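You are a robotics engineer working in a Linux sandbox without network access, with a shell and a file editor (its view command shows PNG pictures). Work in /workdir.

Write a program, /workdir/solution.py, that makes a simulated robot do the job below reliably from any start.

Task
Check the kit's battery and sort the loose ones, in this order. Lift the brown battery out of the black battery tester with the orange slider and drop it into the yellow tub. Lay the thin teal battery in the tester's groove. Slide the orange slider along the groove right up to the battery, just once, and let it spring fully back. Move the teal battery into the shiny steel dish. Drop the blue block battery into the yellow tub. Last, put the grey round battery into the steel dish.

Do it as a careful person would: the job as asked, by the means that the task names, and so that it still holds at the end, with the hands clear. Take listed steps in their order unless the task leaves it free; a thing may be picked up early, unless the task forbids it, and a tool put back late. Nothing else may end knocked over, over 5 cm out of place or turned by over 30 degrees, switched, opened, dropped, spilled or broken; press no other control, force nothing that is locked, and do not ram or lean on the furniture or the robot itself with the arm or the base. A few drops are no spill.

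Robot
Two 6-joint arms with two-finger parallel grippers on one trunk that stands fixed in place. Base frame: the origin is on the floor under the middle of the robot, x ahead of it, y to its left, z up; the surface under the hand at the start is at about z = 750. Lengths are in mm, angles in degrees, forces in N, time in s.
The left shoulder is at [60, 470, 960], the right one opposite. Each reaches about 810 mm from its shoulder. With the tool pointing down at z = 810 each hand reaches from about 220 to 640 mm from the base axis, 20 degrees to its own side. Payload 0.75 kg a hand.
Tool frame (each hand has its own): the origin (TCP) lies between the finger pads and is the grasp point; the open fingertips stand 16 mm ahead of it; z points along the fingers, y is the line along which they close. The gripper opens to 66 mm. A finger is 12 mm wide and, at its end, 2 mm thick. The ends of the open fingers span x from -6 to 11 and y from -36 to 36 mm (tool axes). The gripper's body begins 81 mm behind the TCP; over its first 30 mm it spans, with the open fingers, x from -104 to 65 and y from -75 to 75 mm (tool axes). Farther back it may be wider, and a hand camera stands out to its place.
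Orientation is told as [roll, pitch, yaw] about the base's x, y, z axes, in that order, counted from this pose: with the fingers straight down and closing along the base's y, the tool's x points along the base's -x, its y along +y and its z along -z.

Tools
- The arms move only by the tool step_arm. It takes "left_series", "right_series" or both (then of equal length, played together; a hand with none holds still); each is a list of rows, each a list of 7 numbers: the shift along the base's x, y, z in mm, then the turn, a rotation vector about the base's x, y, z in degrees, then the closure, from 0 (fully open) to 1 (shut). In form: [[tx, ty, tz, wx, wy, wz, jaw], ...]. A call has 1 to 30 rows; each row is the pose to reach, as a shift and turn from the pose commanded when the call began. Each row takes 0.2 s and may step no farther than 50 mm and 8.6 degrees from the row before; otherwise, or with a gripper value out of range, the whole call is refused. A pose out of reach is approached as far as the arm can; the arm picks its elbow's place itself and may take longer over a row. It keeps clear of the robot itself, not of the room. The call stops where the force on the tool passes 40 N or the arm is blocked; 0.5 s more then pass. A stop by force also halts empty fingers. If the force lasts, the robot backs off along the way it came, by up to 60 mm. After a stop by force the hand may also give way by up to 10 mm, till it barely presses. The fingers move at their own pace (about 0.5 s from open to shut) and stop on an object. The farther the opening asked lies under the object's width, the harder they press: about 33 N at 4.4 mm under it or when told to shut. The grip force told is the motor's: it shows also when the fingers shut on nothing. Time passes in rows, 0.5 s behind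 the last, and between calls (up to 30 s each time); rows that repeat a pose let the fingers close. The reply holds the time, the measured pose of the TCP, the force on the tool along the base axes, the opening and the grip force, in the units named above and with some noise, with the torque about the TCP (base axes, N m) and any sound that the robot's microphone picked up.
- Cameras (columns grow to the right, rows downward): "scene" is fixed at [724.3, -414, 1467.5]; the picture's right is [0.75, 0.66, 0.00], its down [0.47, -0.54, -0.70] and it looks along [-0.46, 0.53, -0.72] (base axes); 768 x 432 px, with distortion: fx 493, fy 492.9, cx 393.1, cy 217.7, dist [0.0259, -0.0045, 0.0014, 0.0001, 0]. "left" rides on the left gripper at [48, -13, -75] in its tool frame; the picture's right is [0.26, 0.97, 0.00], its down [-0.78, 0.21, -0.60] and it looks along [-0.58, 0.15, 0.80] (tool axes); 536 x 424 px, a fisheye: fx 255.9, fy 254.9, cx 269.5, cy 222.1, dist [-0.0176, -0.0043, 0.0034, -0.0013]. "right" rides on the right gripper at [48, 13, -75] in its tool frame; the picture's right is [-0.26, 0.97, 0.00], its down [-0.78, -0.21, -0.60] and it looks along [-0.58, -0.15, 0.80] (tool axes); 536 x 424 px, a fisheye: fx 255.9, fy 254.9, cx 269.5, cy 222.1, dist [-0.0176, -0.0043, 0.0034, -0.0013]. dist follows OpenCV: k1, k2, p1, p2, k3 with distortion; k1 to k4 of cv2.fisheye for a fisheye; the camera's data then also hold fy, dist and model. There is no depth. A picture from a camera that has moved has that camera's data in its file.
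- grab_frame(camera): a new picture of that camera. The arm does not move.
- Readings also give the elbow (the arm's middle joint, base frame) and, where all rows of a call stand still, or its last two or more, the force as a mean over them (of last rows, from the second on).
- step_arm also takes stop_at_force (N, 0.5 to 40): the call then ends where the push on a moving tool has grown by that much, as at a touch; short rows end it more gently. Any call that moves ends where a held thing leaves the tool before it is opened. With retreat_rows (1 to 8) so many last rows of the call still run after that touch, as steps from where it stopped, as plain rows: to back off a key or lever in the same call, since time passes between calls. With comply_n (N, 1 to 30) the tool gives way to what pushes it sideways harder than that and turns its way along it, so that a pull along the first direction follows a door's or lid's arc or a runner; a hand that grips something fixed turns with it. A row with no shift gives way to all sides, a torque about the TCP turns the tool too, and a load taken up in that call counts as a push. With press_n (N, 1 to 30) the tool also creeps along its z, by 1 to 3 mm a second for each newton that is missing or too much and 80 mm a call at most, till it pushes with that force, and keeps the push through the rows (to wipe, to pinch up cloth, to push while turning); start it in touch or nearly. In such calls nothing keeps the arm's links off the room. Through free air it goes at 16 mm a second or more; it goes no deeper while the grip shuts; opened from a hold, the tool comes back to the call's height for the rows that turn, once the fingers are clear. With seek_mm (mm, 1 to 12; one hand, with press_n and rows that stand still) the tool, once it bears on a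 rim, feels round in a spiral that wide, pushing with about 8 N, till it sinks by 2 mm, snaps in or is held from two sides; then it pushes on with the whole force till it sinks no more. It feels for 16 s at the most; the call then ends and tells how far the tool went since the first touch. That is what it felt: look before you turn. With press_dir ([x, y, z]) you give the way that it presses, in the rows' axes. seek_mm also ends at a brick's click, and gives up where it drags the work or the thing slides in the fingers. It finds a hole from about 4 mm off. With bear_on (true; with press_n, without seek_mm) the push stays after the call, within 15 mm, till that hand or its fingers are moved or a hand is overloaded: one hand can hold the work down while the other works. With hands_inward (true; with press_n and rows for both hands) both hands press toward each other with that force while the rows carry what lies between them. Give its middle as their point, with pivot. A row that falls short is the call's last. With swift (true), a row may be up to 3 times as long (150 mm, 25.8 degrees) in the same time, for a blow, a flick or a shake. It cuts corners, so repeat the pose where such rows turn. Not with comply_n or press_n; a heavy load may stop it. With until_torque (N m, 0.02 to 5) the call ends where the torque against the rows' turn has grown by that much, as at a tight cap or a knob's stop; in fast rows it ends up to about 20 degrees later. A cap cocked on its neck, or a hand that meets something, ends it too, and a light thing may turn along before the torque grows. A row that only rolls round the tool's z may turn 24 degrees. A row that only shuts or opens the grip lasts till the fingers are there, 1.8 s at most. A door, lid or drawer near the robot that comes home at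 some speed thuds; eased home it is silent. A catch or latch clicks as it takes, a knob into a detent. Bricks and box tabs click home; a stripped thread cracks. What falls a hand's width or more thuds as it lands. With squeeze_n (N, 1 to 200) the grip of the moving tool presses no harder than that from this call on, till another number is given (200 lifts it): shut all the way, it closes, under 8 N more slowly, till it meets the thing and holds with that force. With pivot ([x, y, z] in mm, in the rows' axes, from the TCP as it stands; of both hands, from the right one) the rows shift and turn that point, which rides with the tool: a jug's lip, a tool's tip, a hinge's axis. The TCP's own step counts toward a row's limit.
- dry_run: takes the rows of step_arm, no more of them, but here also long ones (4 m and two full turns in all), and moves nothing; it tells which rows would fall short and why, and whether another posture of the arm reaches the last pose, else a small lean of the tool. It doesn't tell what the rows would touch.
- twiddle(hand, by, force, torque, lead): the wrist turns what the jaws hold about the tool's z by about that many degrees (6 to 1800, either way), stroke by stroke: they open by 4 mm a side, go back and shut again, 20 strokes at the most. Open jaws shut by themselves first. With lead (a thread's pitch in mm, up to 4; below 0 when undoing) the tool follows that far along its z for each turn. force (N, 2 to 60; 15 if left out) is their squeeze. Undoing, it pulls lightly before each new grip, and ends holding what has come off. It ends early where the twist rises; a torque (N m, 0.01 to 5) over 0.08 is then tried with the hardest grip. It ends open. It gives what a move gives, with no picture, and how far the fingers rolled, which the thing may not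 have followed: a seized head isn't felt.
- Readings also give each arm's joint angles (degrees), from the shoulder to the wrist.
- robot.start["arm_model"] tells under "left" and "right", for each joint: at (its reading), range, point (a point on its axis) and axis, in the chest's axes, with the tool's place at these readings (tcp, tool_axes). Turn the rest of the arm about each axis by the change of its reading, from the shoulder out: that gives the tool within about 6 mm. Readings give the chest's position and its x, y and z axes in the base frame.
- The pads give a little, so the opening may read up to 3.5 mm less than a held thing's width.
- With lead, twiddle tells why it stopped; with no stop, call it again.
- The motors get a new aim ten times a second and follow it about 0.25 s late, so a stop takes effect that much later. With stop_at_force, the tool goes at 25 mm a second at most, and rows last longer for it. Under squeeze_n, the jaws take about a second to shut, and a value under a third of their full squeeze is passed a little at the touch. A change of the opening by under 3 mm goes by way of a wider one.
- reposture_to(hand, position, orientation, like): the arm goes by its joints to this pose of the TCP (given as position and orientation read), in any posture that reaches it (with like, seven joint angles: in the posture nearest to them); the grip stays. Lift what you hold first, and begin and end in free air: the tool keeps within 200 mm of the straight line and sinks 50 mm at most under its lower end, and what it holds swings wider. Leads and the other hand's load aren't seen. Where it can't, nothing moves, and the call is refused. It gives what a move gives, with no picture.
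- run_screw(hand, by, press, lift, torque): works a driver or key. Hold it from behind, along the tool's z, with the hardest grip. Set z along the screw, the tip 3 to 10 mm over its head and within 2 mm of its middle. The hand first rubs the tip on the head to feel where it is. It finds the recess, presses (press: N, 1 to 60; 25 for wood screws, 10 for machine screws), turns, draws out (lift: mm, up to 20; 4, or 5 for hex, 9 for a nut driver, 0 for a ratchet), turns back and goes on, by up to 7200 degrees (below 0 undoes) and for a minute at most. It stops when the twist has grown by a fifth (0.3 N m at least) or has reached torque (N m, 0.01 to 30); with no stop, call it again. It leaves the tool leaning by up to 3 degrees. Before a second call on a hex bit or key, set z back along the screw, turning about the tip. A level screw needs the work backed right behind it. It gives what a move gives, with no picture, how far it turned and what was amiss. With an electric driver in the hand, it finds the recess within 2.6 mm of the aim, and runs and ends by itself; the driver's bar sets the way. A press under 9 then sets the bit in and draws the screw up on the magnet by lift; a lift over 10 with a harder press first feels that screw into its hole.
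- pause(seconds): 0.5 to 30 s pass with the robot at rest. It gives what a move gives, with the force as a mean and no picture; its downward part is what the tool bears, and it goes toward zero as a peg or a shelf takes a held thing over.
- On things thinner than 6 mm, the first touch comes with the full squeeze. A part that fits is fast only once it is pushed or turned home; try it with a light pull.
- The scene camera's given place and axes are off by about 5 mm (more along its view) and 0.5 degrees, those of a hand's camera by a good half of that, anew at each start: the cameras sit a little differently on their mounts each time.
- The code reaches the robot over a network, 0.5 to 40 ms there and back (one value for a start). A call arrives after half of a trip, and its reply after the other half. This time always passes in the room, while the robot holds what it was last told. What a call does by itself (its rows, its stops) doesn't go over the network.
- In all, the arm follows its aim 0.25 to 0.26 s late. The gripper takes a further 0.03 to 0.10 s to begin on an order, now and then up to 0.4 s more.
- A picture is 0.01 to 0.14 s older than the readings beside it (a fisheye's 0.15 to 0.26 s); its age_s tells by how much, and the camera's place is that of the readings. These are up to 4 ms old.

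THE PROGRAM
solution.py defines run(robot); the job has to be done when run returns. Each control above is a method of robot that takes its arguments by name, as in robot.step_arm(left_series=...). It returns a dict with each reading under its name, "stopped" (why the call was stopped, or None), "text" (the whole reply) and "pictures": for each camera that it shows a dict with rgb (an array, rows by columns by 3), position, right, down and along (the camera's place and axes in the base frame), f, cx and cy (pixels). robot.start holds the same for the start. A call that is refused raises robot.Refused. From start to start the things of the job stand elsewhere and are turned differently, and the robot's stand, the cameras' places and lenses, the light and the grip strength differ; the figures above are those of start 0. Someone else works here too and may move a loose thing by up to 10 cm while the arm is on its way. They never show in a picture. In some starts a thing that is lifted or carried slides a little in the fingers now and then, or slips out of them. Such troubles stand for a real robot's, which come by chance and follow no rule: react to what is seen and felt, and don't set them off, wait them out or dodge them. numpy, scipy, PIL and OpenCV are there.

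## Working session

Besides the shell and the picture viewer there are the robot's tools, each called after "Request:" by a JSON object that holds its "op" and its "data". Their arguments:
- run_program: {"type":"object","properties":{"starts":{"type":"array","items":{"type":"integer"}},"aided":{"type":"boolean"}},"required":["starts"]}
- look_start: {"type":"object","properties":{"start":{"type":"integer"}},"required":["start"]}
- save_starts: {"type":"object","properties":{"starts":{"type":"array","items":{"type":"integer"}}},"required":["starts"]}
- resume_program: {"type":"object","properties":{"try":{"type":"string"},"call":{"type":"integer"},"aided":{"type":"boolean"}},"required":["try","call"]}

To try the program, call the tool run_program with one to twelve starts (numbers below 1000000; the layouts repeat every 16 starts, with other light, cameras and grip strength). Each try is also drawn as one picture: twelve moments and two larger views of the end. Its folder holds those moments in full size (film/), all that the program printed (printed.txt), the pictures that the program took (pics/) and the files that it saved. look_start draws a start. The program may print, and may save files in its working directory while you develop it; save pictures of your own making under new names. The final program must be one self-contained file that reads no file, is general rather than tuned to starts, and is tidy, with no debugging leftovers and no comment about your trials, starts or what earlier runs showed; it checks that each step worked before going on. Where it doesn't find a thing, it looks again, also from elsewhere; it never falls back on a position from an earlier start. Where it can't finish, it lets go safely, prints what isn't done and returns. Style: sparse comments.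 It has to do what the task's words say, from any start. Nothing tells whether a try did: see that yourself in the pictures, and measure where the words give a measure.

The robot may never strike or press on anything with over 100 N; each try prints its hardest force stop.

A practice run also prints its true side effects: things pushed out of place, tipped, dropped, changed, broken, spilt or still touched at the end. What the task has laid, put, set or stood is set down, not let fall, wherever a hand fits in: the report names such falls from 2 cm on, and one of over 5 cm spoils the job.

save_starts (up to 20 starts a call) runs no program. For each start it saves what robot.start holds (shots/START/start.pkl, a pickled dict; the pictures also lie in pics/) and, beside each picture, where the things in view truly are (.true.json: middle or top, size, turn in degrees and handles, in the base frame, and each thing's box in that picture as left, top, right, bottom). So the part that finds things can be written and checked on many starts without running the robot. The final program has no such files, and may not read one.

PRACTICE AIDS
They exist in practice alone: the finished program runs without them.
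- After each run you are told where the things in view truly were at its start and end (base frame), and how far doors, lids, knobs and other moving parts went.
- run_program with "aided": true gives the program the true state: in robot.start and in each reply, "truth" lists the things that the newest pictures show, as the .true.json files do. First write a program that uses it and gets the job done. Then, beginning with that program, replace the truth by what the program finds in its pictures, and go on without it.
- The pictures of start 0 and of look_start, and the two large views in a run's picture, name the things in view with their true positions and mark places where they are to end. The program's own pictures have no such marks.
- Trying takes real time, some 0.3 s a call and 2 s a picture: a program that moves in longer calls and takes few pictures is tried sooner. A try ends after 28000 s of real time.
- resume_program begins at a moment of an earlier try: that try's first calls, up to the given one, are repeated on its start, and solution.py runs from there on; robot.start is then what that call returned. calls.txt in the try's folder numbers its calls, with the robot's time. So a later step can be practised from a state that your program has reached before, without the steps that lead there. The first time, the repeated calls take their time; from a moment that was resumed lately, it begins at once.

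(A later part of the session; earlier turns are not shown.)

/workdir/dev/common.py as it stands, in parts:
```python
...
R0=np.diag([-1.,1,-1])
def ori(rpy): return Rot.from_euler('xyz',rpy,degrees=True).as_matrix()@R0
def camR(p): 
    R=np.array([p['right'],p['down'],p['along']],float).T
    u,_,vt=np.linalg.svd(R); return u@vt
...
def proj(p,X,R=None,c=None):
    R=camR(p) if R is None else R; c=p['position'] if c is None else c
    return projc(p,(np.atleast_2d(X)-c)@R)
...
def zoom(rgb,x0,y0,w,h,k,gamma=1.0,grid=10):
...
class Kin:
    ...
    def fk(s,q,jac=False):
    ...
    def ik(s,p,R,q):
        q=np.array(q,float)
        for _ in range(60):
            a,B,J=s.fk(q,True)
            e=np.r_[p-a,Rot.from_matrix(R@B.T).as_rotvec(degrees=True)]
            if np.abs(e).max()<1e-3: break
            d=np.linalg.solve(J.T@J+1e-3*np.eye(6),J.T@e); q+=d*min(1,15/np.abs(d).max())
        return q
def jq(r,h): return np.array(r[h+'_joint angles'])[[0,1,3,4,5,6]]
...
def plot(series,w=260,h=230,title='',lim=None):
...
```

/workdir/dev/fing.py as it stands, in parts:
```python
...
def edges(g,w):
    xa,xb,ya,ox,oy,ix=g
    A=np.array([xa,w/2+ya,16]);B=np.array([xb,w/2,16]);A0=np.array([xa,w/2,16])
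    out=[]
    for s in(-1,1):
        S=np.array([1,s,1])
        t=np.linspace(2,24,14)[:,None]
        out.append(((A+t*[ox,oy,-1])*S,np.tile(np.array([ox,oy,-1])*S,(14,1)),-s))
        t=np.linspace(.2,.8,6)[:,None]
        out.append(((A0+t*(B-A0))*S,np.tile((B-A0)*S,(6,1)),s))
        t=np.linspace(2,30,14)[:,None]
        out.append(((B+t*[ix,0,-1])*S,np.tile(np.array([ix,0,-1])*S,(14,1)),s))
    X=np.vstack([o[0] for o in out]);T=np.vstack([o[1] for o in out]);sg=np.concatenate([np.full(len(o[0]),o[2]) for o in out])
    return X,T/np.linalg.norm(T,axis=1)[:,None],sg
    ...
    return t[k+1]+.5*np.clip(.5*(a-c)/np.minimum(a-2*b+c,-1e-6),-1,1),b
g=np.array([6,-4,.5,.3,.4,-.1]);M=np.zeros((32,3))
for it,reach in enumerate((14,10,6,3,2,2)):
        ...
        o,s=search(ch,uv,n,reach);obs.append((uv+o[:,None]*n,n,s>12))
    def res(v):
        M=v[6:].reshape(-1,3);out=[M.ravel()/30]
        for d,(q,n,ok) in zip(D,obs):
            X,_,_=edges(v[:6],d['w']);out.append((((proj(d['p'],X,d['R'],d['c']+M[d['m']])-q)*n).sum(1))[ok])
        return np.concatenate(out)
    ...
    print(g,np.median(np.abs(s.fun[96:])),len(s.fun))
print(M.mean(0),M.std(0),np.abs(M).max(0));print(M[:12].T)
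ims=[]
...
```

View /tmp/a.png

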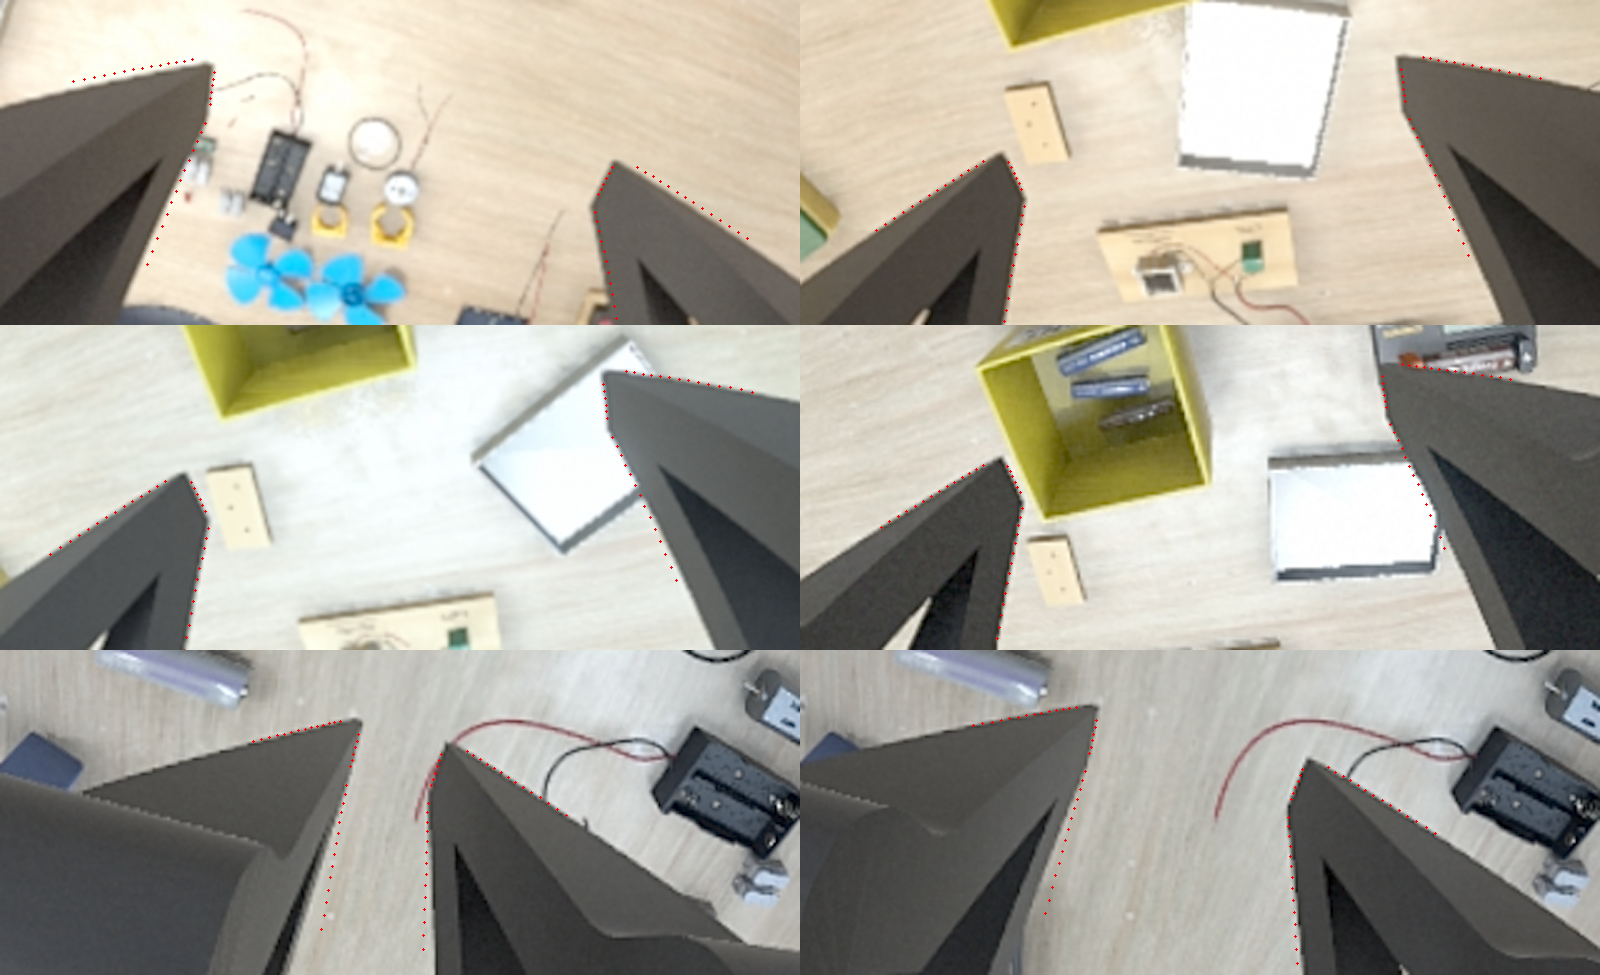

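```bash
cd /workdir; python3 - <<'EOF'
s=open('dev/fing.py').read()
s=s.replace("xa,xb,ya,ox,oy,ix=g","xa,xb,ya,ox,oy,ix,iy,y0,za,zb=g")
s=s.replace("A=np.array([xa,w/2+ya,16]);B=np.array([xb,w/2,16]);A0=np.array([xa,w/2,16])","A=np.array([xa,w/2+ya,za]);B=np.array([xb,w/2+y0,zb]);A0=np.array([xa,w/2+y0,za])")
s=s.replace("[ix,0,-1]","[ix,iy,-1]")
s=s.replace("g=np.array([6,-4,.5,.3,.4,-.1])","g=np.array([7.7,-1.8,1.5,.2,.4,-.2,.06,0,16,16])")
a=s.index("    def res(v):");b=s.index("print(M.mean(0)")
s=s[:a]+'''    def r1(d,o,g,m):
        q,n,ok=o;X,_,_=edges(g,d['w']);return (((proj(d['p'],X,d['R'],d['c']+m)-q)*n).sum(1))[ok]
    ng=len(g)
    for k in range(4):
        H=np.zeros((ng+96,ng+96));b=np.zeros(ng+96);al=[]
        for d,o in zip(D,obs):
            m=M[d['m']];r=r1(d,o,g,m);J=np.zeros((len(r),ng+96));al+=list(r)
            for i in range(ng): J[:,i]=(r1(d,o,g+np.eye(ng)[i]*1e-4,m)-r)/1e-4
            for i in range(3): J[:,ng+3*d['m']+i]=(r1(d,o,g,m+np.eye(3)[i]*1e-4)-r)/1e-4
            w=1/(1+(r/max(.3,reach/5))**2);H+=J.T@(J*w[:,None]);b+=J.T@(r*w)
        H[ng:,ng:]+=np.eye(96)/100;b[ng:]+=M.ravel()/100
        H[8,8]+=1e3;H[9,9]+=1e3;H[8,9]-=1e3;H[9,8]-=1e3
        dv=-np.linalg.solve(H,b);g=g+dv[:ng];M=M+dv[ng:].reshape(-1,3)
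    print(g.round(3).tolist(),np.median(np.abs(al)),len(al))
'''+s[b:]
open('dev/fing.py','w').write(s)
EOF
time python3 dev/fing.py
```

```text
[ 48.33 -12.69 -75.14] [0.49 0.39 0.32]
[[ 0.26 -0.78 -0.58]
 [ 0.97  0.21  0.15]
 [-0.   -0.6   0.8 ]]
[7.348, -2.196, 2.944, 0.209, 0.413, -0.343, 0.094, 0.103, 16.714, 16.707] 0.2691845026211922 3566
[7.293, -2.217, 3.125, 0.205, 0.42, -0.358, 0.098, 0.087, 16.784, 16.786] 0.22842775625830594 3575
[7.344, -2.212, 2.988, 0.204, 0.425, -0.355, 0.096, 0.082, 16.764, 16.773] 0.23295515718188073 3555
[7.414, -2.168, 2.848, 0.202, 0.429, -0.353, 0.096, 0.055, 16.667, 16.682] 0.22235454370535196 3539
[7.421, -2.152, 2.874, 0.203, 0.427, -0.352, 0.095, 0.05, 16.636, 16.653] 0.2140202584882331 3532
[7.418, -2.143, 2.87, 0.203, 0.427, -0.352, 0.095, 0.047, 16.645, 16.665] 0.21119184675291686 3530
[0.   0.18 0.  ] [2.48 1.83 3.12] [5.93 3.47 7.39]
[[ 0.17  0.72 -0.15 -2.31  2.   -3.4   0.2   2.58  0.85 -0.97 -3.67 -2.35]
 [-2.48 -0.38 -1.2   1.54  1.31 -0.22  1.37  0.85 -1.38  0.48  2.11  1.35]
 [ 2.8   0.01  0.19 -2.94 -4.24  4.87  2.03 -1.35 -5.5  -5.77  1.23 -2.35]]
real	0m6.085s
user	0m5.799s
sys	0m0.334s
```

```bash
cd /workdir; cat > dev/tfit.py <<'EOF'
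import sys; sys.path.insert(0,'/workdir/dev')
from common import *
def rbox(lo,hi,r):
    out=[]
    dirs=[(np.cos(a)*np.cos(e),np.sin(a)*np.cos(e),np.sin(e)) for e in np.radians([0,30,60]) for a in np.radians([0,45,90])]+[(0,0,1)]
    lo=np.array(lo,float);hi=np.array(hi,float);m=(lo+hi)/2;h=(hi-lo)/2-r
    return np.array([m+np.array([a,b,c])*(h+r*np.array(d)) for a in(-1,1) for b in(-1,1) for c in(-1,1) for d in dirs])
def hull_idx(V,c):
    d=V-c;a=d.mean(0);a/=np.linalg.norm(a);u=np.cross(a,[.3,.5,.1]);u/=np.linalg.norm(u);v=np.cross(a,u)
    P=np.c_[d@u,d@v]/(d@a)[:,None]
    return cv2.convexHull((P*1000).astype(np.float32),returnPoints=False).ravel()
def outline(V,c,step,minlen=4):
    H=V[hull_idx(V,c)];I=hull_idx(V,c);out=[]
    for i,j in zip(I,np.roll(I,-1)):
        L=np.linalg.norm(V[j]-V[i])
        if L<minlen: continue
        n=max(1,int((L-1)/step));out+=[(i,j,t) for t in (np.arange(n)+.5)/n]
    return np.array(out)
def pts(V,o):
    i=o[:,0].astype(int);j=o[:,1].astype(int);return V[i]+(V[j]-V[i])*o[:,2:3],V[j]-V[i]
def search(ch,uv,n,reach):
    t=np.arange(-reach-1,reach+1.01,.5)
    P=(uv[:,None]+t[None,:,None]*n[:,None]).astype(np.float32)
    pr=cv2.remap(ch,P[...,0],P[...,1],cv2.INTER_LINEAR)
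    g=pr[:,:-2]-pr[:,2:]
    k=g[:,1:-1].argmax(1)+1;i=np.arange(len(k))
    a,b,c=g[i,k-1],g[i,k],g[i,k+1]
    return t[k+1]+.5*np.clip(.5*(a-c)/np.minimum(a-2*b+c,-1e-6),-1,1),b
def fill(p,V,R,c,mask,val=1):
    I=hull_idx(V,c);H=V[I];t=np.linspace(0,1,8,endpoint=False)[None,:,None]
    X=(H[:,None]+(np.roll(H,-1,0)-H)[:,None]*t).reshape(-1,3)
    cv2.fillPoly(mask,[np.round(proj(p,X,R,c)).astype(np.int32)],val)
def fingers(w):
    out=[]
    for s in(-1,1):
        a=np.array([[7.4,0,16.6],[7.4,2.9,16.6],[-2.2,0,16.6],[-2.2,2.9,16.6],[20,5,-45],[20,29,-45],[-26,6,-52],[-26,30,-52]])
        b=np.array([[x,y,z] for x,z in[(14,-24),(24,-32),(30,-38),(30,-75),(-30,-75),(-26,-52)] for y in(5,27)])
        out+=[(v+[0,w/2,0])*[1,s,1] for v in(a,b)]
    return out
def fmask(p,Rct,ct,w,grow=3):
    m=np.zeros(p['rgb'].shape[:2],np.uint8)
    for V in fingers(w): fill(p,V,Rct,ct,m)
    return cv2.dilate(m,np.ones((2*grow+1,)*2,np.uint8))
G0=np.array([-30,-15.3,-10.6,37,.5,1.5,8,5,17.5,1.,0,-33])
def parts(g):
    x0,x1,y0,y1,zd,rb,ws,ts,zs,rs,xs,ys=g
    return [np.array([[x0,y0,zd],[x0,y1,zd],[x1,y1,zd],[x1,y0,zd]]),rbox([-34,-49,-14],[14,47,0],rb),rbox([xs-ws,ys-ts,.5],[xs+ws,ys+ts,zs],rs)]
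POST=rbox([-9.5,29,0],[9.5,36.5,13.6],.3)
BAT=np.array([[7.2*np.cos(a),y,7+7.2*np.sin(a)] for a in np.arange(16)*np.pi/8 for y in(-25,25)])
def chans(p):
    f=cv2.GaussianBlur(p['rgb'].astype(np.float32),(0,0),.6)
    return [f.mean(2),-f.mean(2),f[...,0]-.5*f[...,1]-.5*f[...,2]]
def observe(p,ch,fm,R,c,g,reach):
    PV=parts(g);obs=[]
    for k,V in enumerate(PV):
        m=fm.copy();occ=np.zeros_like(m)
        for W in ([POST,BAT,PV[2]] if k<2 else [BAT] if c[1]>-30 else []): fill(p,W,R,c,occ)
        m|=cv2.dilate(occ,np.ones((5,5),np.uint8))
        o=outline(V,c,(1.5,2.5,1.)[k])
        if k<2: o=o[(o[:,2]>.04)&(o[:,2]<.96)]
        X,T=pts(V,o);uv=proj(p,X,R,c);tt=proj(p,X+T*.001,R,c)-uv;tt/=np.linalg.norm(tt,axis=1)[:,None]
        n=np.c_[-tt[:,1],tt[:,0]];n*=np.sign(((uv-proj(p,V.mean(0),R,c))*n).sum(1))[:,None]
        ii=np.round(uv).astype(int);ok=(ii[:,0]>3)&(ii[:,0]<532)&(ii[:,1]>3)&(ii[:,1]<420)&(np.hypot(ii[:,0]-p['cx'],ii[:,1]-p['cy'])<255)
        ok[ok]=m[ii[ok,1],ii[ok,0]]==0
        if not ok.any(): continue
        d,s=search(ch[k],uv[ok],n[ok],reach);q=uv[ok]+d[:,None]*n[ok];good=s>6
        w=np.where((k==1)&(X[ok][:,2]<-7),.15,1.)
        obs.append((k,o[ok][good],q[good],n[ok][good],w[good]))
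    return obs
def resid(p,obs,R,c,PV): return np.concatenate([((proj(p,pts(PV[k],o)[0],R,c)-q)*n).sum(1) for k,o,q,n,w in obs])
def upd(R,c,d):
    Q=cv2.Rodrigues(np.radians(d[:3]))[0]; return Q@R,Q@c+d[3:]
def tfit(p,fm,R,c,g,reaches=(10,8,6,4,2,2)):
    ch=chans(p);PV=parts(g)
    for reach in reaches:
        obs=observe(p,ch,fm,R,c,g,reach);w0=np.concatenate([o[4] for o in obs])
        for _ in range(3):
            r=resid(p,obs,R,c,PV);J=np.array([(resid(p,obs,*upd(R,c,e*1e-3),PV)-r)*1e3 for e in np.eye(6)]).T
            w=w0/(1+(r/max(.4,reach/4))**2)
            d=-np.linalg.solve(J.T@(J*w[:,None])+np.diag([1,1,1,.01,.01,.01])*reach**2*.5,J.T@(r*w));R,c=upd(R,c,d)
    return R,c,obs,r
def coarse(p,R,c,g):
    ch=chans(p);best=None
    xx,yy=np.meshgrid(np.arange(-90,91.),np.arange(-100,101.));uv=proj(p,np.c_[xx.ravel(),yy.ravel(),0*xx.ravel()],R,c).astype(np.float32)
    f=cv2.remap(p['rgb'].astype(np.float32),uv[:,0].reshape(xx.shape),uv[:,1].reshape(xx.shape),cv2.INTER_LINEAR)
    im=np.log(f.mean(2)+20)
    t=np.zeros((112,64),np.float32)+1;t[8:104,8:56]=0;t[46:94,12:27]=1
    for sc in(.88,.94,1,1.06,1.13):
      for a in range(-9,10,3):
        M=cv2.getRotationMatrix2D((42,57),a,sc);tt=cv2.warpAffine(t,M,(64,112),borderValue=1)
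        s=cv2.matchTemplate(im,tt,cv2.TM_CCOEFF_NORMED);_,mx,_,l=cv2.minMaxLoc(s)
        if best is None or mx>best[0]: best=(mx,l[0]+42-90,l[1]+57-100,a,sc)
    _,x,y,a,sc=best;Q=cv2.Rodrigues(np.radians([0,0,a*1.]))[0]
    return Q@R,Q@(c-[x,y,0])/sc
if __name__=='__main__':
    D=[]
    for s in(0,2,5):
        L=pickle.load(open(f'/workdir/runs/003_start{s}/log.pkl','rb'))
        T=np.array([t for t in L[0]['r']['truth'] if t['name']=='tester groove'][0]['top'])
        m={0:[.17,-2.48,2.8],2:[2.0,1.31,-4.24],5:[-3.67,2.11,1.23]}[s]
        for i,l in enumerate(L):
            if l['kind']=='grab' and l['tag']!='jaw':
                r=L[i-1]['r'];p=l['r']['pictures']['left'];Rt=ori(r['left_orientation']);pt=np.array(r['left_position'])
                Rct=Rt.T@camR(p);ct=(p['position']-pt)@Rt+m;fm=fmask(p,Rct,ct,r['left_gripper_width'])
                R,c=coarse(p,camR(p),pt+Rt@ct-T,G0);R,c,obs,res=tfit(p,fm,R,c,G0)
                D.append(dict(s=s,tag=l['tag'],p=p,r=r,qc=L[i-1]['qc'],fm=fm,R=R,c=c,obs=obs,Rct=Rct,ct=ct,T=T,q=np.median(np.abs(res)),n=len(res)))
    print(np.array([d['q'] for d in D]))
    g=G0.copy()
    for it in range(5):
        H=np.diag([0,0,0,0,0,0,0,0,0,0,0,0.])+np.eye(12)*1;b=np.zeros(12)
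        for d in D:
            if d['q']>.9 or (d['tag'] in('ramp','rand') and np.random.rand()<.7): continue
            p,obs,R,c=d['p'],d['obs'],d['R'],d['c'];PV=parts(g);r=resid(p,obs,R,c,PV)
            J=np.array([(resid(p,obs,*upd(R,c,e*1e-3),PV)-r)*1e3 for e in np.eye(6)]).T
            Jg=np.array([(resid(p,obs,R,c,parts(g+e*1e-3))-r)*1e3 for e in np.eye(12)]).T
            w=np.concatenate([o[4] for o in obs])/(1+(r/.5)**2);A=np.linalg.inv(J.T@(J*w[:,None]));B=Jg.T@(J*w[:,None])
            H+=Jg.T@(Jg*w[:,None])-B@A@B.T;b+=Jg.T@(r*w)-B@A@(J.T@(r*w))
        g=g-np.linalg.solve(H,b)
        for d in D:
            d['R'],d['c'],d['obs'],res=tfit(d['p'],d['fm'],d['R'],d['c'],g,(3,2,2));d['q']=np.median(np.abs(res))
        print(g,np.median([d['q'] for d in D]))
    pickle.dump(D,open('/tmp/tfit.pkl','wb'))
    ims=[]
    for d in [d for d in D if d['tag']=='pose'][::3][:12]:
        u=proj(d['p'],[-10,0,0],d['R'],d['c'])[0].astype(int);x0=u[0]-100;y0=max(0,u[1]-80)
        im=zoom(d['p']['rgb'],x0,y0,200,160,2,.6,0);fm=cv2.resize(d['fm'][y0:y0+160,x0:x0+200],None,fx=2,fy=2);im[...,0][fm>0]=200
        for k,o,q,n,w in d['obs']:
            for a,b in proj(d['p'],pts(parts(g)[k],o)[0],d['R'],d['c']): im[np.clip(int((b-y0+.5)*2),0,319),np.clip(int((a-x0+.5)*2),0,399)]=(0,0,255) if k<2 else(255,0,0)
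        ims.append(im)
    ims+=[ims[0]*0]*(12-len(ims))
    cv2.imwrite('/tmp/a.png',np.vstack([np.hstack(ims[i:i+4]) for i in(0,4,8)]))
EOF
time python3 dev/tfit.py
```

```text
[0.2  0.25 0.27 0.29 0.26 0.26 0.24 0.2  0.25 0.24 0.22 0.24 0.25 0.27 0.26 0.27 0.27 0.24 0.21 0.26 0.26 0.21 0.21 0.23 0.27 0.26 0.21 0.2  0.23 0.25 0.22 0.26 0.27
 0.3  0.24 0.26 0.24 0.23 0.4  0.38 0.2  0.19 0.22 0.47 0.25 0.31 0.16 0.29 0.2  0.26 0.24 0.24 0.24 0.24 0.26 0.24 0.22 0.21 0.25 0.27 0.21 0.24 0.24 0.25 0.29 0.23
 0.23 0.24 0.27 0.21 0.22 0.27 0.22 0.26 0.2  0.22 0.2  0.23 0.27 0.3  0.24 0.28 0.2  0.21 0.18 0.22 0.35 0.34 0.2  0.21 0.21 0.2  0.24 0.25 0.19 0.24 0.27 0.29 0.27
 0.26 0.25 0.25 0.28 0.27 0.27 0.31 0.29 0.26 0.3  0.32 0.24 0.24 0.3  0.28 0.27 0.32 0.28 0.27 0.26 0.27 0.26 0.3  0.25 0.26 0.17 0.31 0.34 0.3  1.13 0.98 0.27 0.33
 0.36 0.35 0.41 0.43 0.55 0.25 0.7  0.2  0.32 0.22 0.28 0.28]
[-29.68 -15.39 -10.19  36.31   0.41   2.09   8.09   4.99  18.3    1.55   0.06 -33.09] 0.11992130496403915
[-29.63 -15.4  -10.17  36.23   0.42   2.09   8.13   5.01  18.39   1.76   0.1  -33.2 ] 0.1108493606566131
[-29.64 -15.4  -10.18  36.22   0.38   2.09   8.15   5.    18.32   1.82   0.12 -33.27] 0.1089961890173084
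[-29.64 -15.4  -10.2   36.22   0.36   2.11   8.15   4.99  18.29   1.83   0.12 -33.32] 0.10963008211758105
[-29.63 -15.39 -10.2   36.21   0.36   2.11   8.15   4.98  18.26   1.83   0.15 -33.34] 0.11031292350660375
real	1m1.882s
user	0m58.944s
sys	0m2.810s
```

View /tmp/a.png

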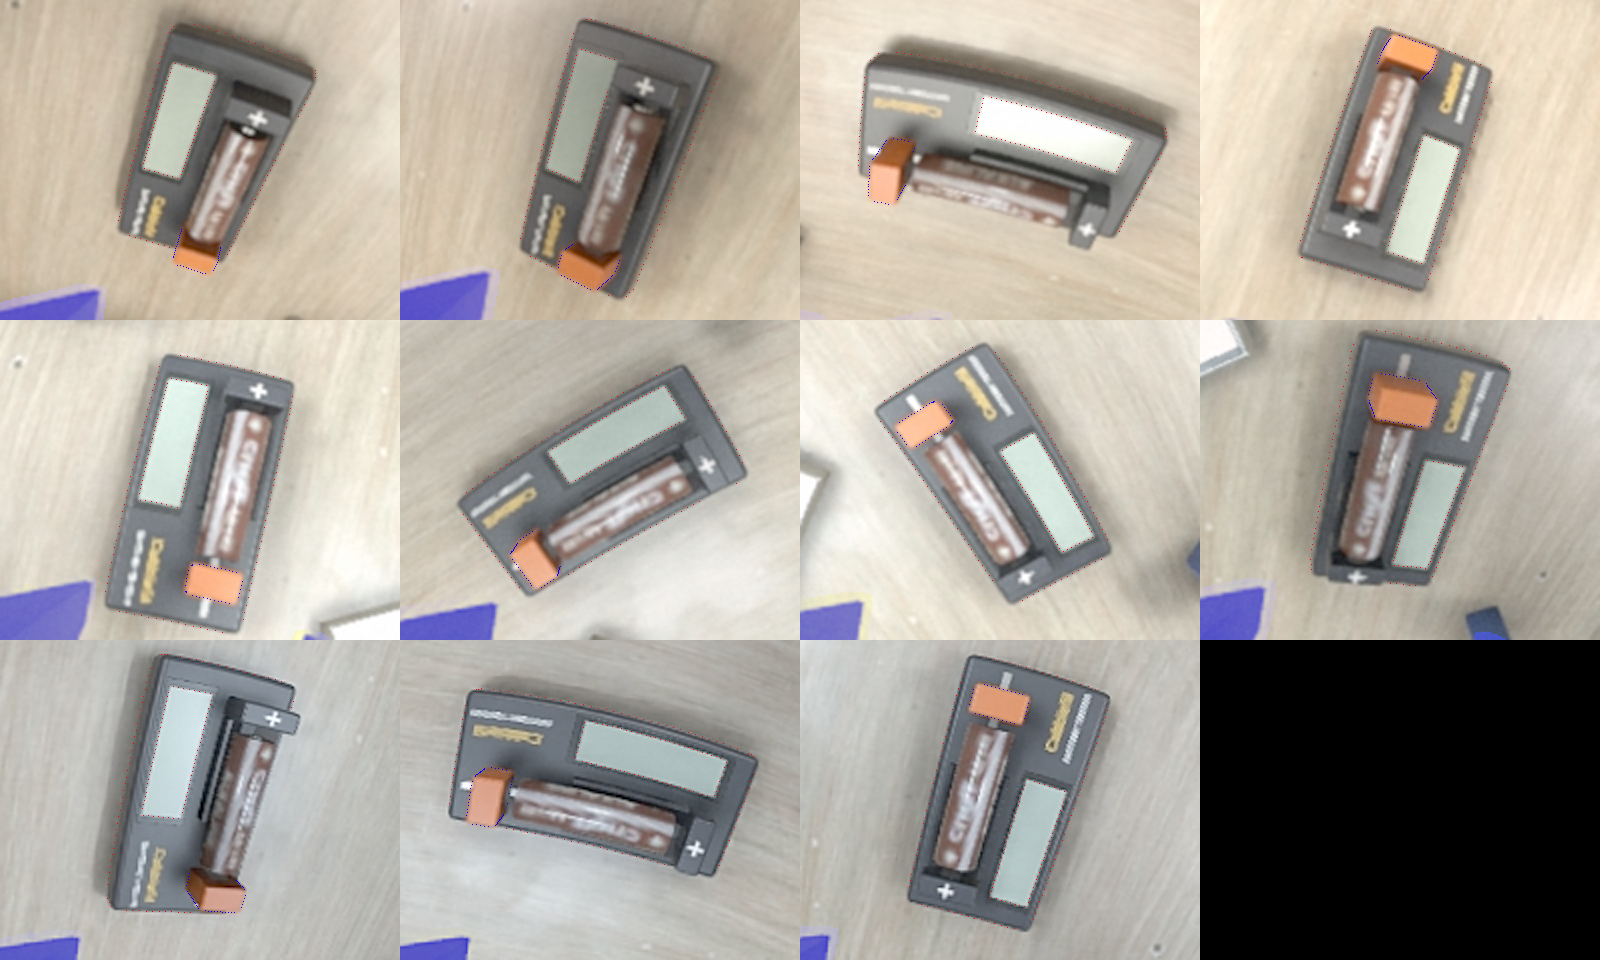

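```bash
cd /workdir; cat > /tmp/z.py <<'EOF'
import sys; sys.path.insert(0,'/workdir/dev')
from common import *
D=pickle.load(open('/tmp/tfit.pkl','rb'))
rows=[]
for s in(0,2,5):
    L=pickle.load(open(f'/workdir/runs/003_start{s}/log.pkl','rb'));K=Kin(L[0]['r'],'left')
    E=[]
    for d in D:
        if d['s']!=s: continue
        r=d['r'];Rt=d['R']@d['Rct'].T;pt=d['c']+d['T']-Rt@d['ct']
        q=K.ik(np.array(r['left_position']),ori(r['left_orientation']),jq(r,'left'));qt=K.ik(pt,Rt,q)
        e=np.r_[pt-r['left_position'],Rot.from_matrix(Rt@ori(r['left_orientation']).T).as_rotvec(degrees=True)]
        E.append((d['tag'],q,qt-q,e,d['q']))
    for tag in('ramp','rand'):
        A=np.array([np.r_[e[2],e[3]] for e in E if e[0]==tag]);print(s,tag,A.mean(0).round(1),'sd',A.std(0).round(2))
    for e in E:
        if e[0]=='pose': print('  ',e[1].round(0),e[2].round(1),e[3].round(1),round(e[4],2))
    A=[e for e in E if e[0] in('ramp','id')]
    rows.append(np.hstack([plot([([a[1][i]-A[0][1][i] for a in A],[a[2][i]-A[0][2][i] for a in A])],title=f'J{i+1}',lim=([-3,-1.5],[3,1.5])) for i in range(6)]))
cv2.imwrite('/tmp/a.png',np.vstack(rows))
EOF
python3 /tmp/z.py
```

```text
0 ramp [-1.7 -1.3  2.1  4.1 -1.4 -1.4 -0.7  3.8  2.  -2.8  2.7  1.7] sd [0.04 0.1  0.2  0.1  0.18 0.04 0.16 0.3  0.24 0.06 0.08 0.09]
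0 rand [-1.7 -1.3  2.2  4.1 -1.4 -1.4 -0.8  3.7  1.9 -2.8  2.7  1.7] sd [0.08 0.14 0.24 0.17 0.24 0.11 0.37 0.26 0.37 0.11 0.16 0.05]
   [ 44.  24.  98.  27.  44. -64.] [-1.8 -1.   1.4  4.4 -0.6 -1.7] [ 4.7  4.9  5.7 -2.7  1.6  2.9] 0.14
   [ 58.  60.  37.  -7.  98. -33.] [-1.5 -1.4  2.8  3.8 -1.4 -1.1] [-1.4  3.9 -0.8 -2.1  3.5  0.8] 0.09
   [ 62.  26.  94. -19.  47. -18.] [-1.8 -0.8  0.9  4.4 -0.1 -1.7] [ 0.8  8.1 -1.  -1.3  3.2  2.4] 0.17
   [ 43.  55.  45.  19.  93. -46.] [-1.7 -0.4  0.2  3.9  0.3 -1.4] [ 3.1  1.1  7.5 -3.3  2.6  1. ] 0.17
   [52. 35. 76. -0. 63.  7.] [-1.5 -1.1  1.6  3.8 -0.7 -1.1] [-1.1  4.6  2.  -2.3  2.5  1.8] 0.09
   [52. 35. 75. -5. 66. 54.] [-1.3 -1.2  1.7  3.4 -0.8 -0.8] [-2.9  4.3  1.1 -2.1  2.4  1.6] 0.12
   [ 66.  26.  97. -38.  50.  89.] [-2.5 -0.3 -0.6  7.1  1.1 -4.5] [ 1.7 11.  -3.9 -0.3  5.1  2.8] 0.25
   [53. 35. 75. -7. 71. 99.] [ 0.5  1.4 -2.6  2.3  1.5  1.3] [ -6.  -11.7  -0.   -1.1   1.8   1.7] 0.08
   [ 53.  36.  74.  -5.  76. 144.] [  8.2   8.3 -17.5  -9.4  16.3   7.6] [-19.8 -38.6  21.8  10.7  -6.1  -0.4] 0.32
   [ 44.  23.  98.  12.  50. 127.] [-1.8 -0.7  0.8  4.5  0.1 -1.7] [ 0.6  3.2  3.7 -2.7  2.5  2.6] 0.14
   [ 53.  60.  36.  -5. 108. 140.] [  1.1   9.3 -20.2   2.7   9.6   1.6] [ -4.7 -26.2   6.4  -2.2   0.9   1.1] 0.22
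2 ramp [ 0.1 -0.2  0.3  0.2 -0.4 -1.6 -0.8 -1.1  0.6 -0.4 -0.1 -1.6] sd [0.09 0.13 0.23 0.18 0.25 0.15 0.3  0.14 0.12 0.13 0.2  0.03]
2 rand [ 0.1 -0.3  0.4  0.2 -0.5 -1.5 -1.  -1.   0.6 -0.4 -0.1 -1.5] sd [0.07 0.08 0.16 0.13 0.24 0.1  0.35 0.47 0.29 0.13 0.18 0.04]
   [ 38.  19. 107.  30.  43. -72.] [ 0.1 -0.3  0.3 -0.1 -0.3 -1.5] [-0.7 -0.1  1.1 -0.1 -0.9 -1.4] 0.12
   [ 57.  54.  47. -10.  97. -33.] [ 0.5  1.2 -2.1 -0.4  1.6 -1.1] [-1.5 -3.2  0.2  0.7  0.3 -1.3] 0.11
   [ 61.  23.  98. -22.  51. -16.] [ 0.1 -0.1 -0.3  0.6  0.3 -1.9] [-1.4 -2.   2.   0.3  0.3 -1.5] 0.17
   [ 42.  50.  53.  14.  94. -48.] [ 0.   0.  -0.3  0.1  0.2 -1.5] [ 0.3 -0.8  1.7 -0.7 -0.  -1.5] 0.12
   [49. 33. 79.  0. 68.  4.] [ 0.3 -0.5  0.8 -0.  -0.8 -1.2] [-2.2 -0.8  0.6 -0.4 -0.3 -1.5] 0.08
   [48. 32. 81. -0. 67. 47.] [ 0.7 -0.5  0.7 -0.6 -0.7 -0.7] [-3.2 -2.4  0.9 -0.1 -0.7 -1.6] 0.1
   [ 61.  20. 104. -31.  48.  80.] [-0.5  0.8 -2.4  3.1  1.9 -4.3] [ 0.8 -4.3  1.9  0.8  1.9 -1. ] 0.27
   [47. 29. 85. -1. 67. 92.] [ 0.9  0.9 -1.7 -0.7  1.5 -0.4] [-1.6 -5.3  0.5  1.   0.  -1.4] 0.15
   [ 48.  27.  89.  -1.  65. 138.] [ 0.8  0.6 -1.3 -0.6  1.  -0.5] [-1.2 -4.9  1.   0.6 -0.2 -1.5] 0.12
   [ 38.  18. 108.  21.  44. 114.] [ 0.2 -0.3  0.4  0.8 -0.7 -2. ] [-1.1 -2.   0.7 -0.7 -0.8 -1.4] 0.12
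   [ 49.  48.  55.  -3.  97. 138.] [ 0.4  1.6 -2.8  0.   1.9 -1.4] [-0.3 -4.9 -0.7  0.2  0.9 -1.6] 0.21
5 ramp [ 1.7 -1.   2.1 -2.5 -3.9  1.8 -3.5 -8.2 -1.3 -0.9 -3.6 -0.7] sd [0.08 0.15 0.27 0.16 0.24 0.12 0.28 0.26 0.43 0.16 0.13 0.13]
5 rand [ 1.8 -1.1  2.2 -2.6 -4.   1.9 -3.5 -8.1 -1.3 -0.9 -3.7 -0.7] sd [0.09 0.15 0.26 0.16 0.26 0.17 0.46 0.8  0.41 0.22 0.15 0.05]
   [ 44.  24.  98.  27.  45. -64.] [ 1.6 -1.1  2.1 -1.9 -4.3  1. ] [-2.9 -3.4 -0.7 -0.1 -3.5 -0.1] 0.13
   [ 58.  59.  37.  -6.  98. -33.] [ 1.9 -1.5  4.7 -2.6 -4.4  2.1] [-7.  -4.4 -8.9  0.4 -3.4 -0.8] 0.1
   [ 62.  26.  94. -19.  47. -18.] [ 2.1 -0.3  0.8 -3.  -2.5  2.5] [ -8.3 -12.4   2.8  -1.6  -2.4  -1.9] 0.15
   [ 43.  54.  46.  19.  93. -46.] [-0.9 -6.1  9.3  2.9 -5.8 -1.4] [-5.6  4.2 13.5 -3.9 -0.2  2.2] 0.3
   [52. 35. 76.  0. 64.  6.] [ 1.9 -1.   2.  -2.8 -3.7  2.3] [-4.5 -8.5  0.1 -0.8 -3.5 -0.7] 0.11
   [52. 34. 76. -5. 65. 54.] [ 2.2 -0.6  1.3 -3.1 -2.9  2.5] [ -5.2 -10.4   0.6  -0.4  -3.5  -1.1] 0.17
   [ 66.  25.  98. -38.  49.  89.] [ 2.4  0.2 -0.1 -2.3 -1.1  2.3] [-12.  -15.8   2.3  -1.3  -1.7  -2.4] 0.19
   [ 53.  35.  75.  -7.  71. 100.] [ 3.3  1.9 -3.2 -3.3 -0.6  3.4] [ -5.1 -25.5   0.1  -0.1  -3.8  -1.1] 0.11
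   [ 52.  35.  74.  -5.  76. 143.] [ 2.1  0.2 -0.1 -2.7 -1.8  2.3] [ -3.2 -11.6  -0.6   0.   -3.3  -1. ] 0.11
   [ 44.  23.  99.  12.  49. 127.] [ 1.9 -0.6  1.  -2.6 -2.9  2. ] [-2.6 -7.7  0.7 -0.1 -3.1 -0.8] 0.12
   [ 53.  59.  36.  -5. 108. 140.] [ 1.7  0.5  0.2 -2.1 -2.3  1.5] [ -2.8 -10.   -7.3   0.2  -3.1  -0.8] 0.17
```

```bash
cd /workdir; cat > /tmp/z.py <<'EOF'
import sys; sys.path.insert(0,'/workdir/dev')
from common import *
from scipy.optimize import least_squares
for s in(0,2,5):
    L=pickle.load(open(f'/workdir/runs/003_start{s}/log.pkl','rb'));st=L[0]['r'];K=Kin(st,'left')
    M=[l for l in L if l['kind']=='move' and l['h']=='left']
    Q=np.array([K.ik(np.array(l['r']['left_position']),ori(l['r']['left_orientation']),jq(l['r'],'left')) for l in M])
    print(s,st['left_orientation'],'joint read vs ik sd',(Q-np.array([jq(l['r'],'left') for l in M])).std(0))
    C=[K.fk(l['qc']) for l in M]
    def qcs(v): return np.array([K.ik(p+v[:3],R@Rot.from_rotvec(v[3:],degrees=True).as_matrix(),q) for (p,R),q in zip(C,Q)])
    idx=[i for i,l in enumerate(M) if l['tag']==''][2:24]
    R1=K.fk(jq(st,'left'))[1];v0=np.r_[0,0,0,Rot.from_matrix(R1.T@R0).as_rotvec(degrees=True)]
    print(' zero-hyp',v0[3:])
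    E=Q-qcs(v0)
    if s!=2:
      for i in idx[1::2]: print('  ',Q[i].round(0),E[i].round(1),np.sign((Q[i]-Q[i-1]).round(0)))
    if s==0:
      for i in range(2,20): print('  ramp',E[i].round(2),(Q[i]-Q[i-1]).round(2),np.array(M[i]['r']['left_ft_force']))
EOF
python3 /tmp/z.py
```

```text
0 [0.3, 0.5, -0.1] joint read vs ik sd [0.03 0.15 0.3  0.04 0.15 0.05]
 zero-hyp [ 0.26 -0.5  -0.06]
   [ 44.  24.  98.  27.  44. -64.] [-0.2 -0.5  0.3 -0.1  1.4  0.4] [ 1.  1.  0.  1. -1. -1.]
   [ 58.  60.  37.  -7.  98. -33.] [ -1.5  -7.1  18.2   3.3 -12.3  -0.2] [ 0. -1.  1.  0. -1.  1.]
   [ 62.  26.  94. -19.  47. -18.] [-1.9 -5.2  8.6  2.6 -9.3 -2.8] [-1.  1.  0.  0. -1.  0.]
   [ 43.  55.  45.  19.  93. -46.] [ -2.6  -8.8  20.1   3.6 -12.3  -4.2] [ 0.  0.  1.  0. -1. -1.]
   [52. 35. 76. -0. 63.  7.] [ -0.8  -6.   12.2  -0.3 -11.   -0.9] [ 0.  0.  1.  0. -1.  0.]
   [52. 35. 75. -5. 66. 54.] [ 0.9 -4.4  8.1 -5.1 -6.7  2.6] [ 0.  0.  1.  0. -1.  1.]
   [ 66.  26.  97. -38.  50.  89.] [ 1.6 -2.5  5.9 -9.2 -2.5  8.3] [-1.  1.  0. -1. -1.  1.]
   [53. 35. 75. -7. 71. 99.] [ 1.8 -1.7  2.4 -6.8  0.3  3.5] [ 0.  1.  1.  0. -1.  0.]
   [ 53.  36.  74.  -5.  76. 144.] [ 1.   1.4 -2.8 -4.4  6.9  1.7] [ 0.  1.  1.  0. -1.  0.]
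   [ 44.  23.  98.  12.  50. 127.] [ 0.7 -0.  -2.1 -8.5  6.   6.6] [ 1.  1.  0.  0. -1.  0.]
   [ 53.  60.  36.  -5. 108. 140.] [ 0.1 -0.8  7.9 -3.4 -1.5 -1.1] [ 0. -1.  1.  0. -1.  1.]
  ramp [-0.27  0.07 -1.    0.36  1.7  -0.62] [ 0.03  0.07 -0.07 -0.06  0.08 -0.05] [0.8 0.1 5. ]
  ramp [-0.38 -0.2  -0.47  0.37  1.14 -0.53] [ 0.04 -0.02  0.24  0.3  -0.27  0.34] [ 2.4 -2.4  5.3]
  ramp [-0.23 -0.32 -0.28  0.01  0.9  -0.46] [ 0.3   0.12 -0.1  -0.06  0.06  0.32] [ 2.5 -3.7  5.8]
  ramp [-0.23 -0.16  0.04  0.06  0.91 -0.66] [0.16 0.41 0.02 0.35 0.3  0.06] [-7.1 10.9  0.9]
  ramp [-0.27 -0.23  0.38  0.05  0.69 -0.48] [0.11 0.18 0.05 0.29 0.08 0.43] [-10.5  16.1   0.4]
  ramp [-0.21 -0.25  0.46  0.2   0.65 -0.25] [ 0.21  0.23 -0.21  0.44  0.25  0.49] [-9.2 13.6  0.7]
  ramp [-0.27 -0.29  0.55  0.26  0.72 -0.51] [ 0.09  0.21 -0.21  0.37  0.37 -0.01] [-12.6  18.   -0.5]
  ramp [-0.21 -0.16  0.36  0.33  0.73 -0.24] [ 0.21  0.38 -0.49  0.36  0.31  0.52] [-1.8  2.1  2.9]
  ramp [-0.27 -0.15  0.42  0.32  0.72 -0.48] [ 0.09  0.26 -0.24  0.29  0.29  0.02] [-12.2  18.5  -0.8]
  ramp [-0.26 -0.13  0.37  0.31  0.76 -0.57] [ 0.01  0.01 -0.05 -0.01  0.04 -0.09] [-11.8  17.8   0.6]
  ramp [-0.1   0.15 -0.02  0.47  0.77 -0.28] [ 0.01  0.04 -0.09 -0.14 -0.29  0.04] [ 3.7 -6.1  2.7]
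  ramp [-0.15  0.42 -0.31  0.77  1.05 -0.12] [-0.2   0.02 -0.   -0.   -0.02 -0.1 ] [ 1.3 -2.7  2.4]
  ramp [ 0.    0.58 -0.2   0.5   0.93 -0.22] [-0.   -0.09  0.4  -0.56 -0.42 -0.35] [ 6.2 -9.5  2.4]
  ramp [-0.15  0.92 -0.59  0.73  1.32 -0.14] [-0.3   0.09 -0.1  -0.07  0.1  -0.17] [  6.6 -10.3   2.1]
  ramp [-0.04  1.16 -0.2   0.43  1.05 -0.28] [-0.05 -0.01  0.69 -0.6  -0.57 -0.39] [  7.4 -10.5  -0.5]
  ramp [-0.13  1.38 -0.48  0.72  1.35 -0.25] [-0.23 -0.02  0.01 -0.01  0.01 -0.23] [ 5.8 -8.3 -0.7]
  ramp [-0.11  1.61 -0.11  0.68  0.93 -0.45] [-0.14 -0.02  0.66 -0.33 -0.72 -0.45] [ 11.7 -16.9  -1.7]
  ramp [ 0.    1.8  -0.28  0.75  1.12 -0.17] [-0.04 -0.06  0.12 -0.23 -0.1   0.03] [ 7.  -9.9 -2.8]
2 [0.1, 0.4, -0.1] joint read vs ik sd [0.03 0.03 0.05 0.05 0.06 0.05]
 zero-hyp [ 0.13 -0.43 -0.07]
5 [0.6, 0.5, -0.1] joint read vs ik sd [0.03 0.1  0.18 0.05 0.1  0.05]
 zero-hyp [ 0.62 -0.47 -0.07]
   [ 44.  24.  98.  27.  45. -64.] [-0.2 -0.6  0.6 -0.2  1.3  0.2] [ 1.  1.  0.  1. -1. -1.]
   [ 58.  59.  37.  -6.  98. -33.] [ -1.5  -9.2  21.    3.3 -13.7  -0.1] [ 0. -1.  1.  0. -1.  1.]
   [ 62.  26.  94. -19.  47. -18.] [-1.8 -5.7  9.3  2.2 -9.5 -2.6] [-1.  0.  1. -1. -1.  0.]
   [ 43.  54.  46.  19.  93. -46.] [ -2.4 -10.3  22.1   3.2 -13.3  -4.5] [ 1. -1.  1.  0. -1. -1.]
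   [52. 35. 76.  0. 64.  6.] [ -0.6  -6.2  11.4  -0.3 -10.5  -0.8] [ 0.  0.  1.  0. -1.  0.]
   [52. 34. 76. -5. 65. 54.] [ 1.1 -4.7  8.9 -5.3 -7.4  2.9] [ 0.  0.  1.  0. -1.  1.]
   [ 66.  25.  98. -38.  49.  89.] [ 1.7 -2.6  6.  -9.4 -2.6  8.8] [-1.  1.  0. -1. -1.  1.]
   [ 53.  35.  75.  -7.  71. 100.] [ 1.8 -1.5  2.4 -6.6  0.3  3.6] [ 0.  1.  1.  0. -1.  1.]
   [ 52.  35.  74.  -5.  76. 143.] [ 0.7  1.3 -2.8 -4.   6.9  1.3] [ 0.  0.  1.  0. -1.  0.]
   [ 44.  23.  99.  12.  49. 127.] [ 0.8  0.  -1.6 -8.3  5.7  6.5] [ 1.  1.  0.  0. -1.  0.]
   [ 53.  59.  36.  -5. 108. 140.] [ 0.3 -1.   6.5 -3.2 -0.5 -0.9] [ 0. -1.  1.  0. -1.  1.]
```

```bash
cd /workdir; cat > /tmp/z.py <<'EOF'
import sys; sys.path.insert(0,'/workdir/dev')
from common import *
rows=[]
for s in(0,2,5):
    L=pickle.load(open(f'/workdir/runs/003_start{s}/log.pkl','rb'));st=L[0]['r'];K=Kin(st,'left')
    M=[l for l in L if l['kind']=='move' and l['h']=='left' and l['tag'] in('ramp','rand')]
    Q=np.array([K.ik(np.array(l['r']['left_position']),ori(l['r']['left_orientation']),jq(l['r'],'left')) for l in M])
    E=np.array([l['qc'] for l in M])-Q;T=[]
    for l,q in zip(M,Q):
        J=K.fk(q,True)[2];r=l['r']
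        T.append(-(J[:3].T@np.array(r.get('left_mean force',r['left_ft_force']))*.18/np.pi+J[3:].T@np.array(r['left_wrist_torque'])))
    T=np.array(T)
    print(s,[np.polyfit(E[:,i],T[:,i],1).round(2).tolist() for i in range(6)])
    rows.append(np.hstack([plot([(E[:35,i],T[:35,i]),(E[35:,i],T[35:,i])],title=f'J{i+1}') for i in range(6)]))
cv2.imwrite('/tmp/a.png',np.vstack(rows))
print([k for k in M[3]['r'] if 'left' in k])
EOF
python3 /tmp/z.py
```

```text
0 [[1.25, -0.45], [0.1, -0.16], [6.85, 3.1], [0.61, 0.6], [-2.08, -0.21], [0.15, -0.1]]
2 [[1.28, -0.36], [0.25, -0.31], [9.48, 8.62], [0.77, 0.67], [-4.32, 0.9], [0.12, -0.08]]
5 [[0.55, -0.28], [-0.61, -1.03], [6.69, -0.17], [0.56, 0.65], [-3.28, -2.68], [0.14, -0.11]]
['left_position', 'left_orientation', 'left_ft_force', 'left_wrist_torque', 'left_gripper_width', 'left_grip_force', 'left_joint angles', 'left_elbow', "left joints allow a turn about the tool's z of"]
```

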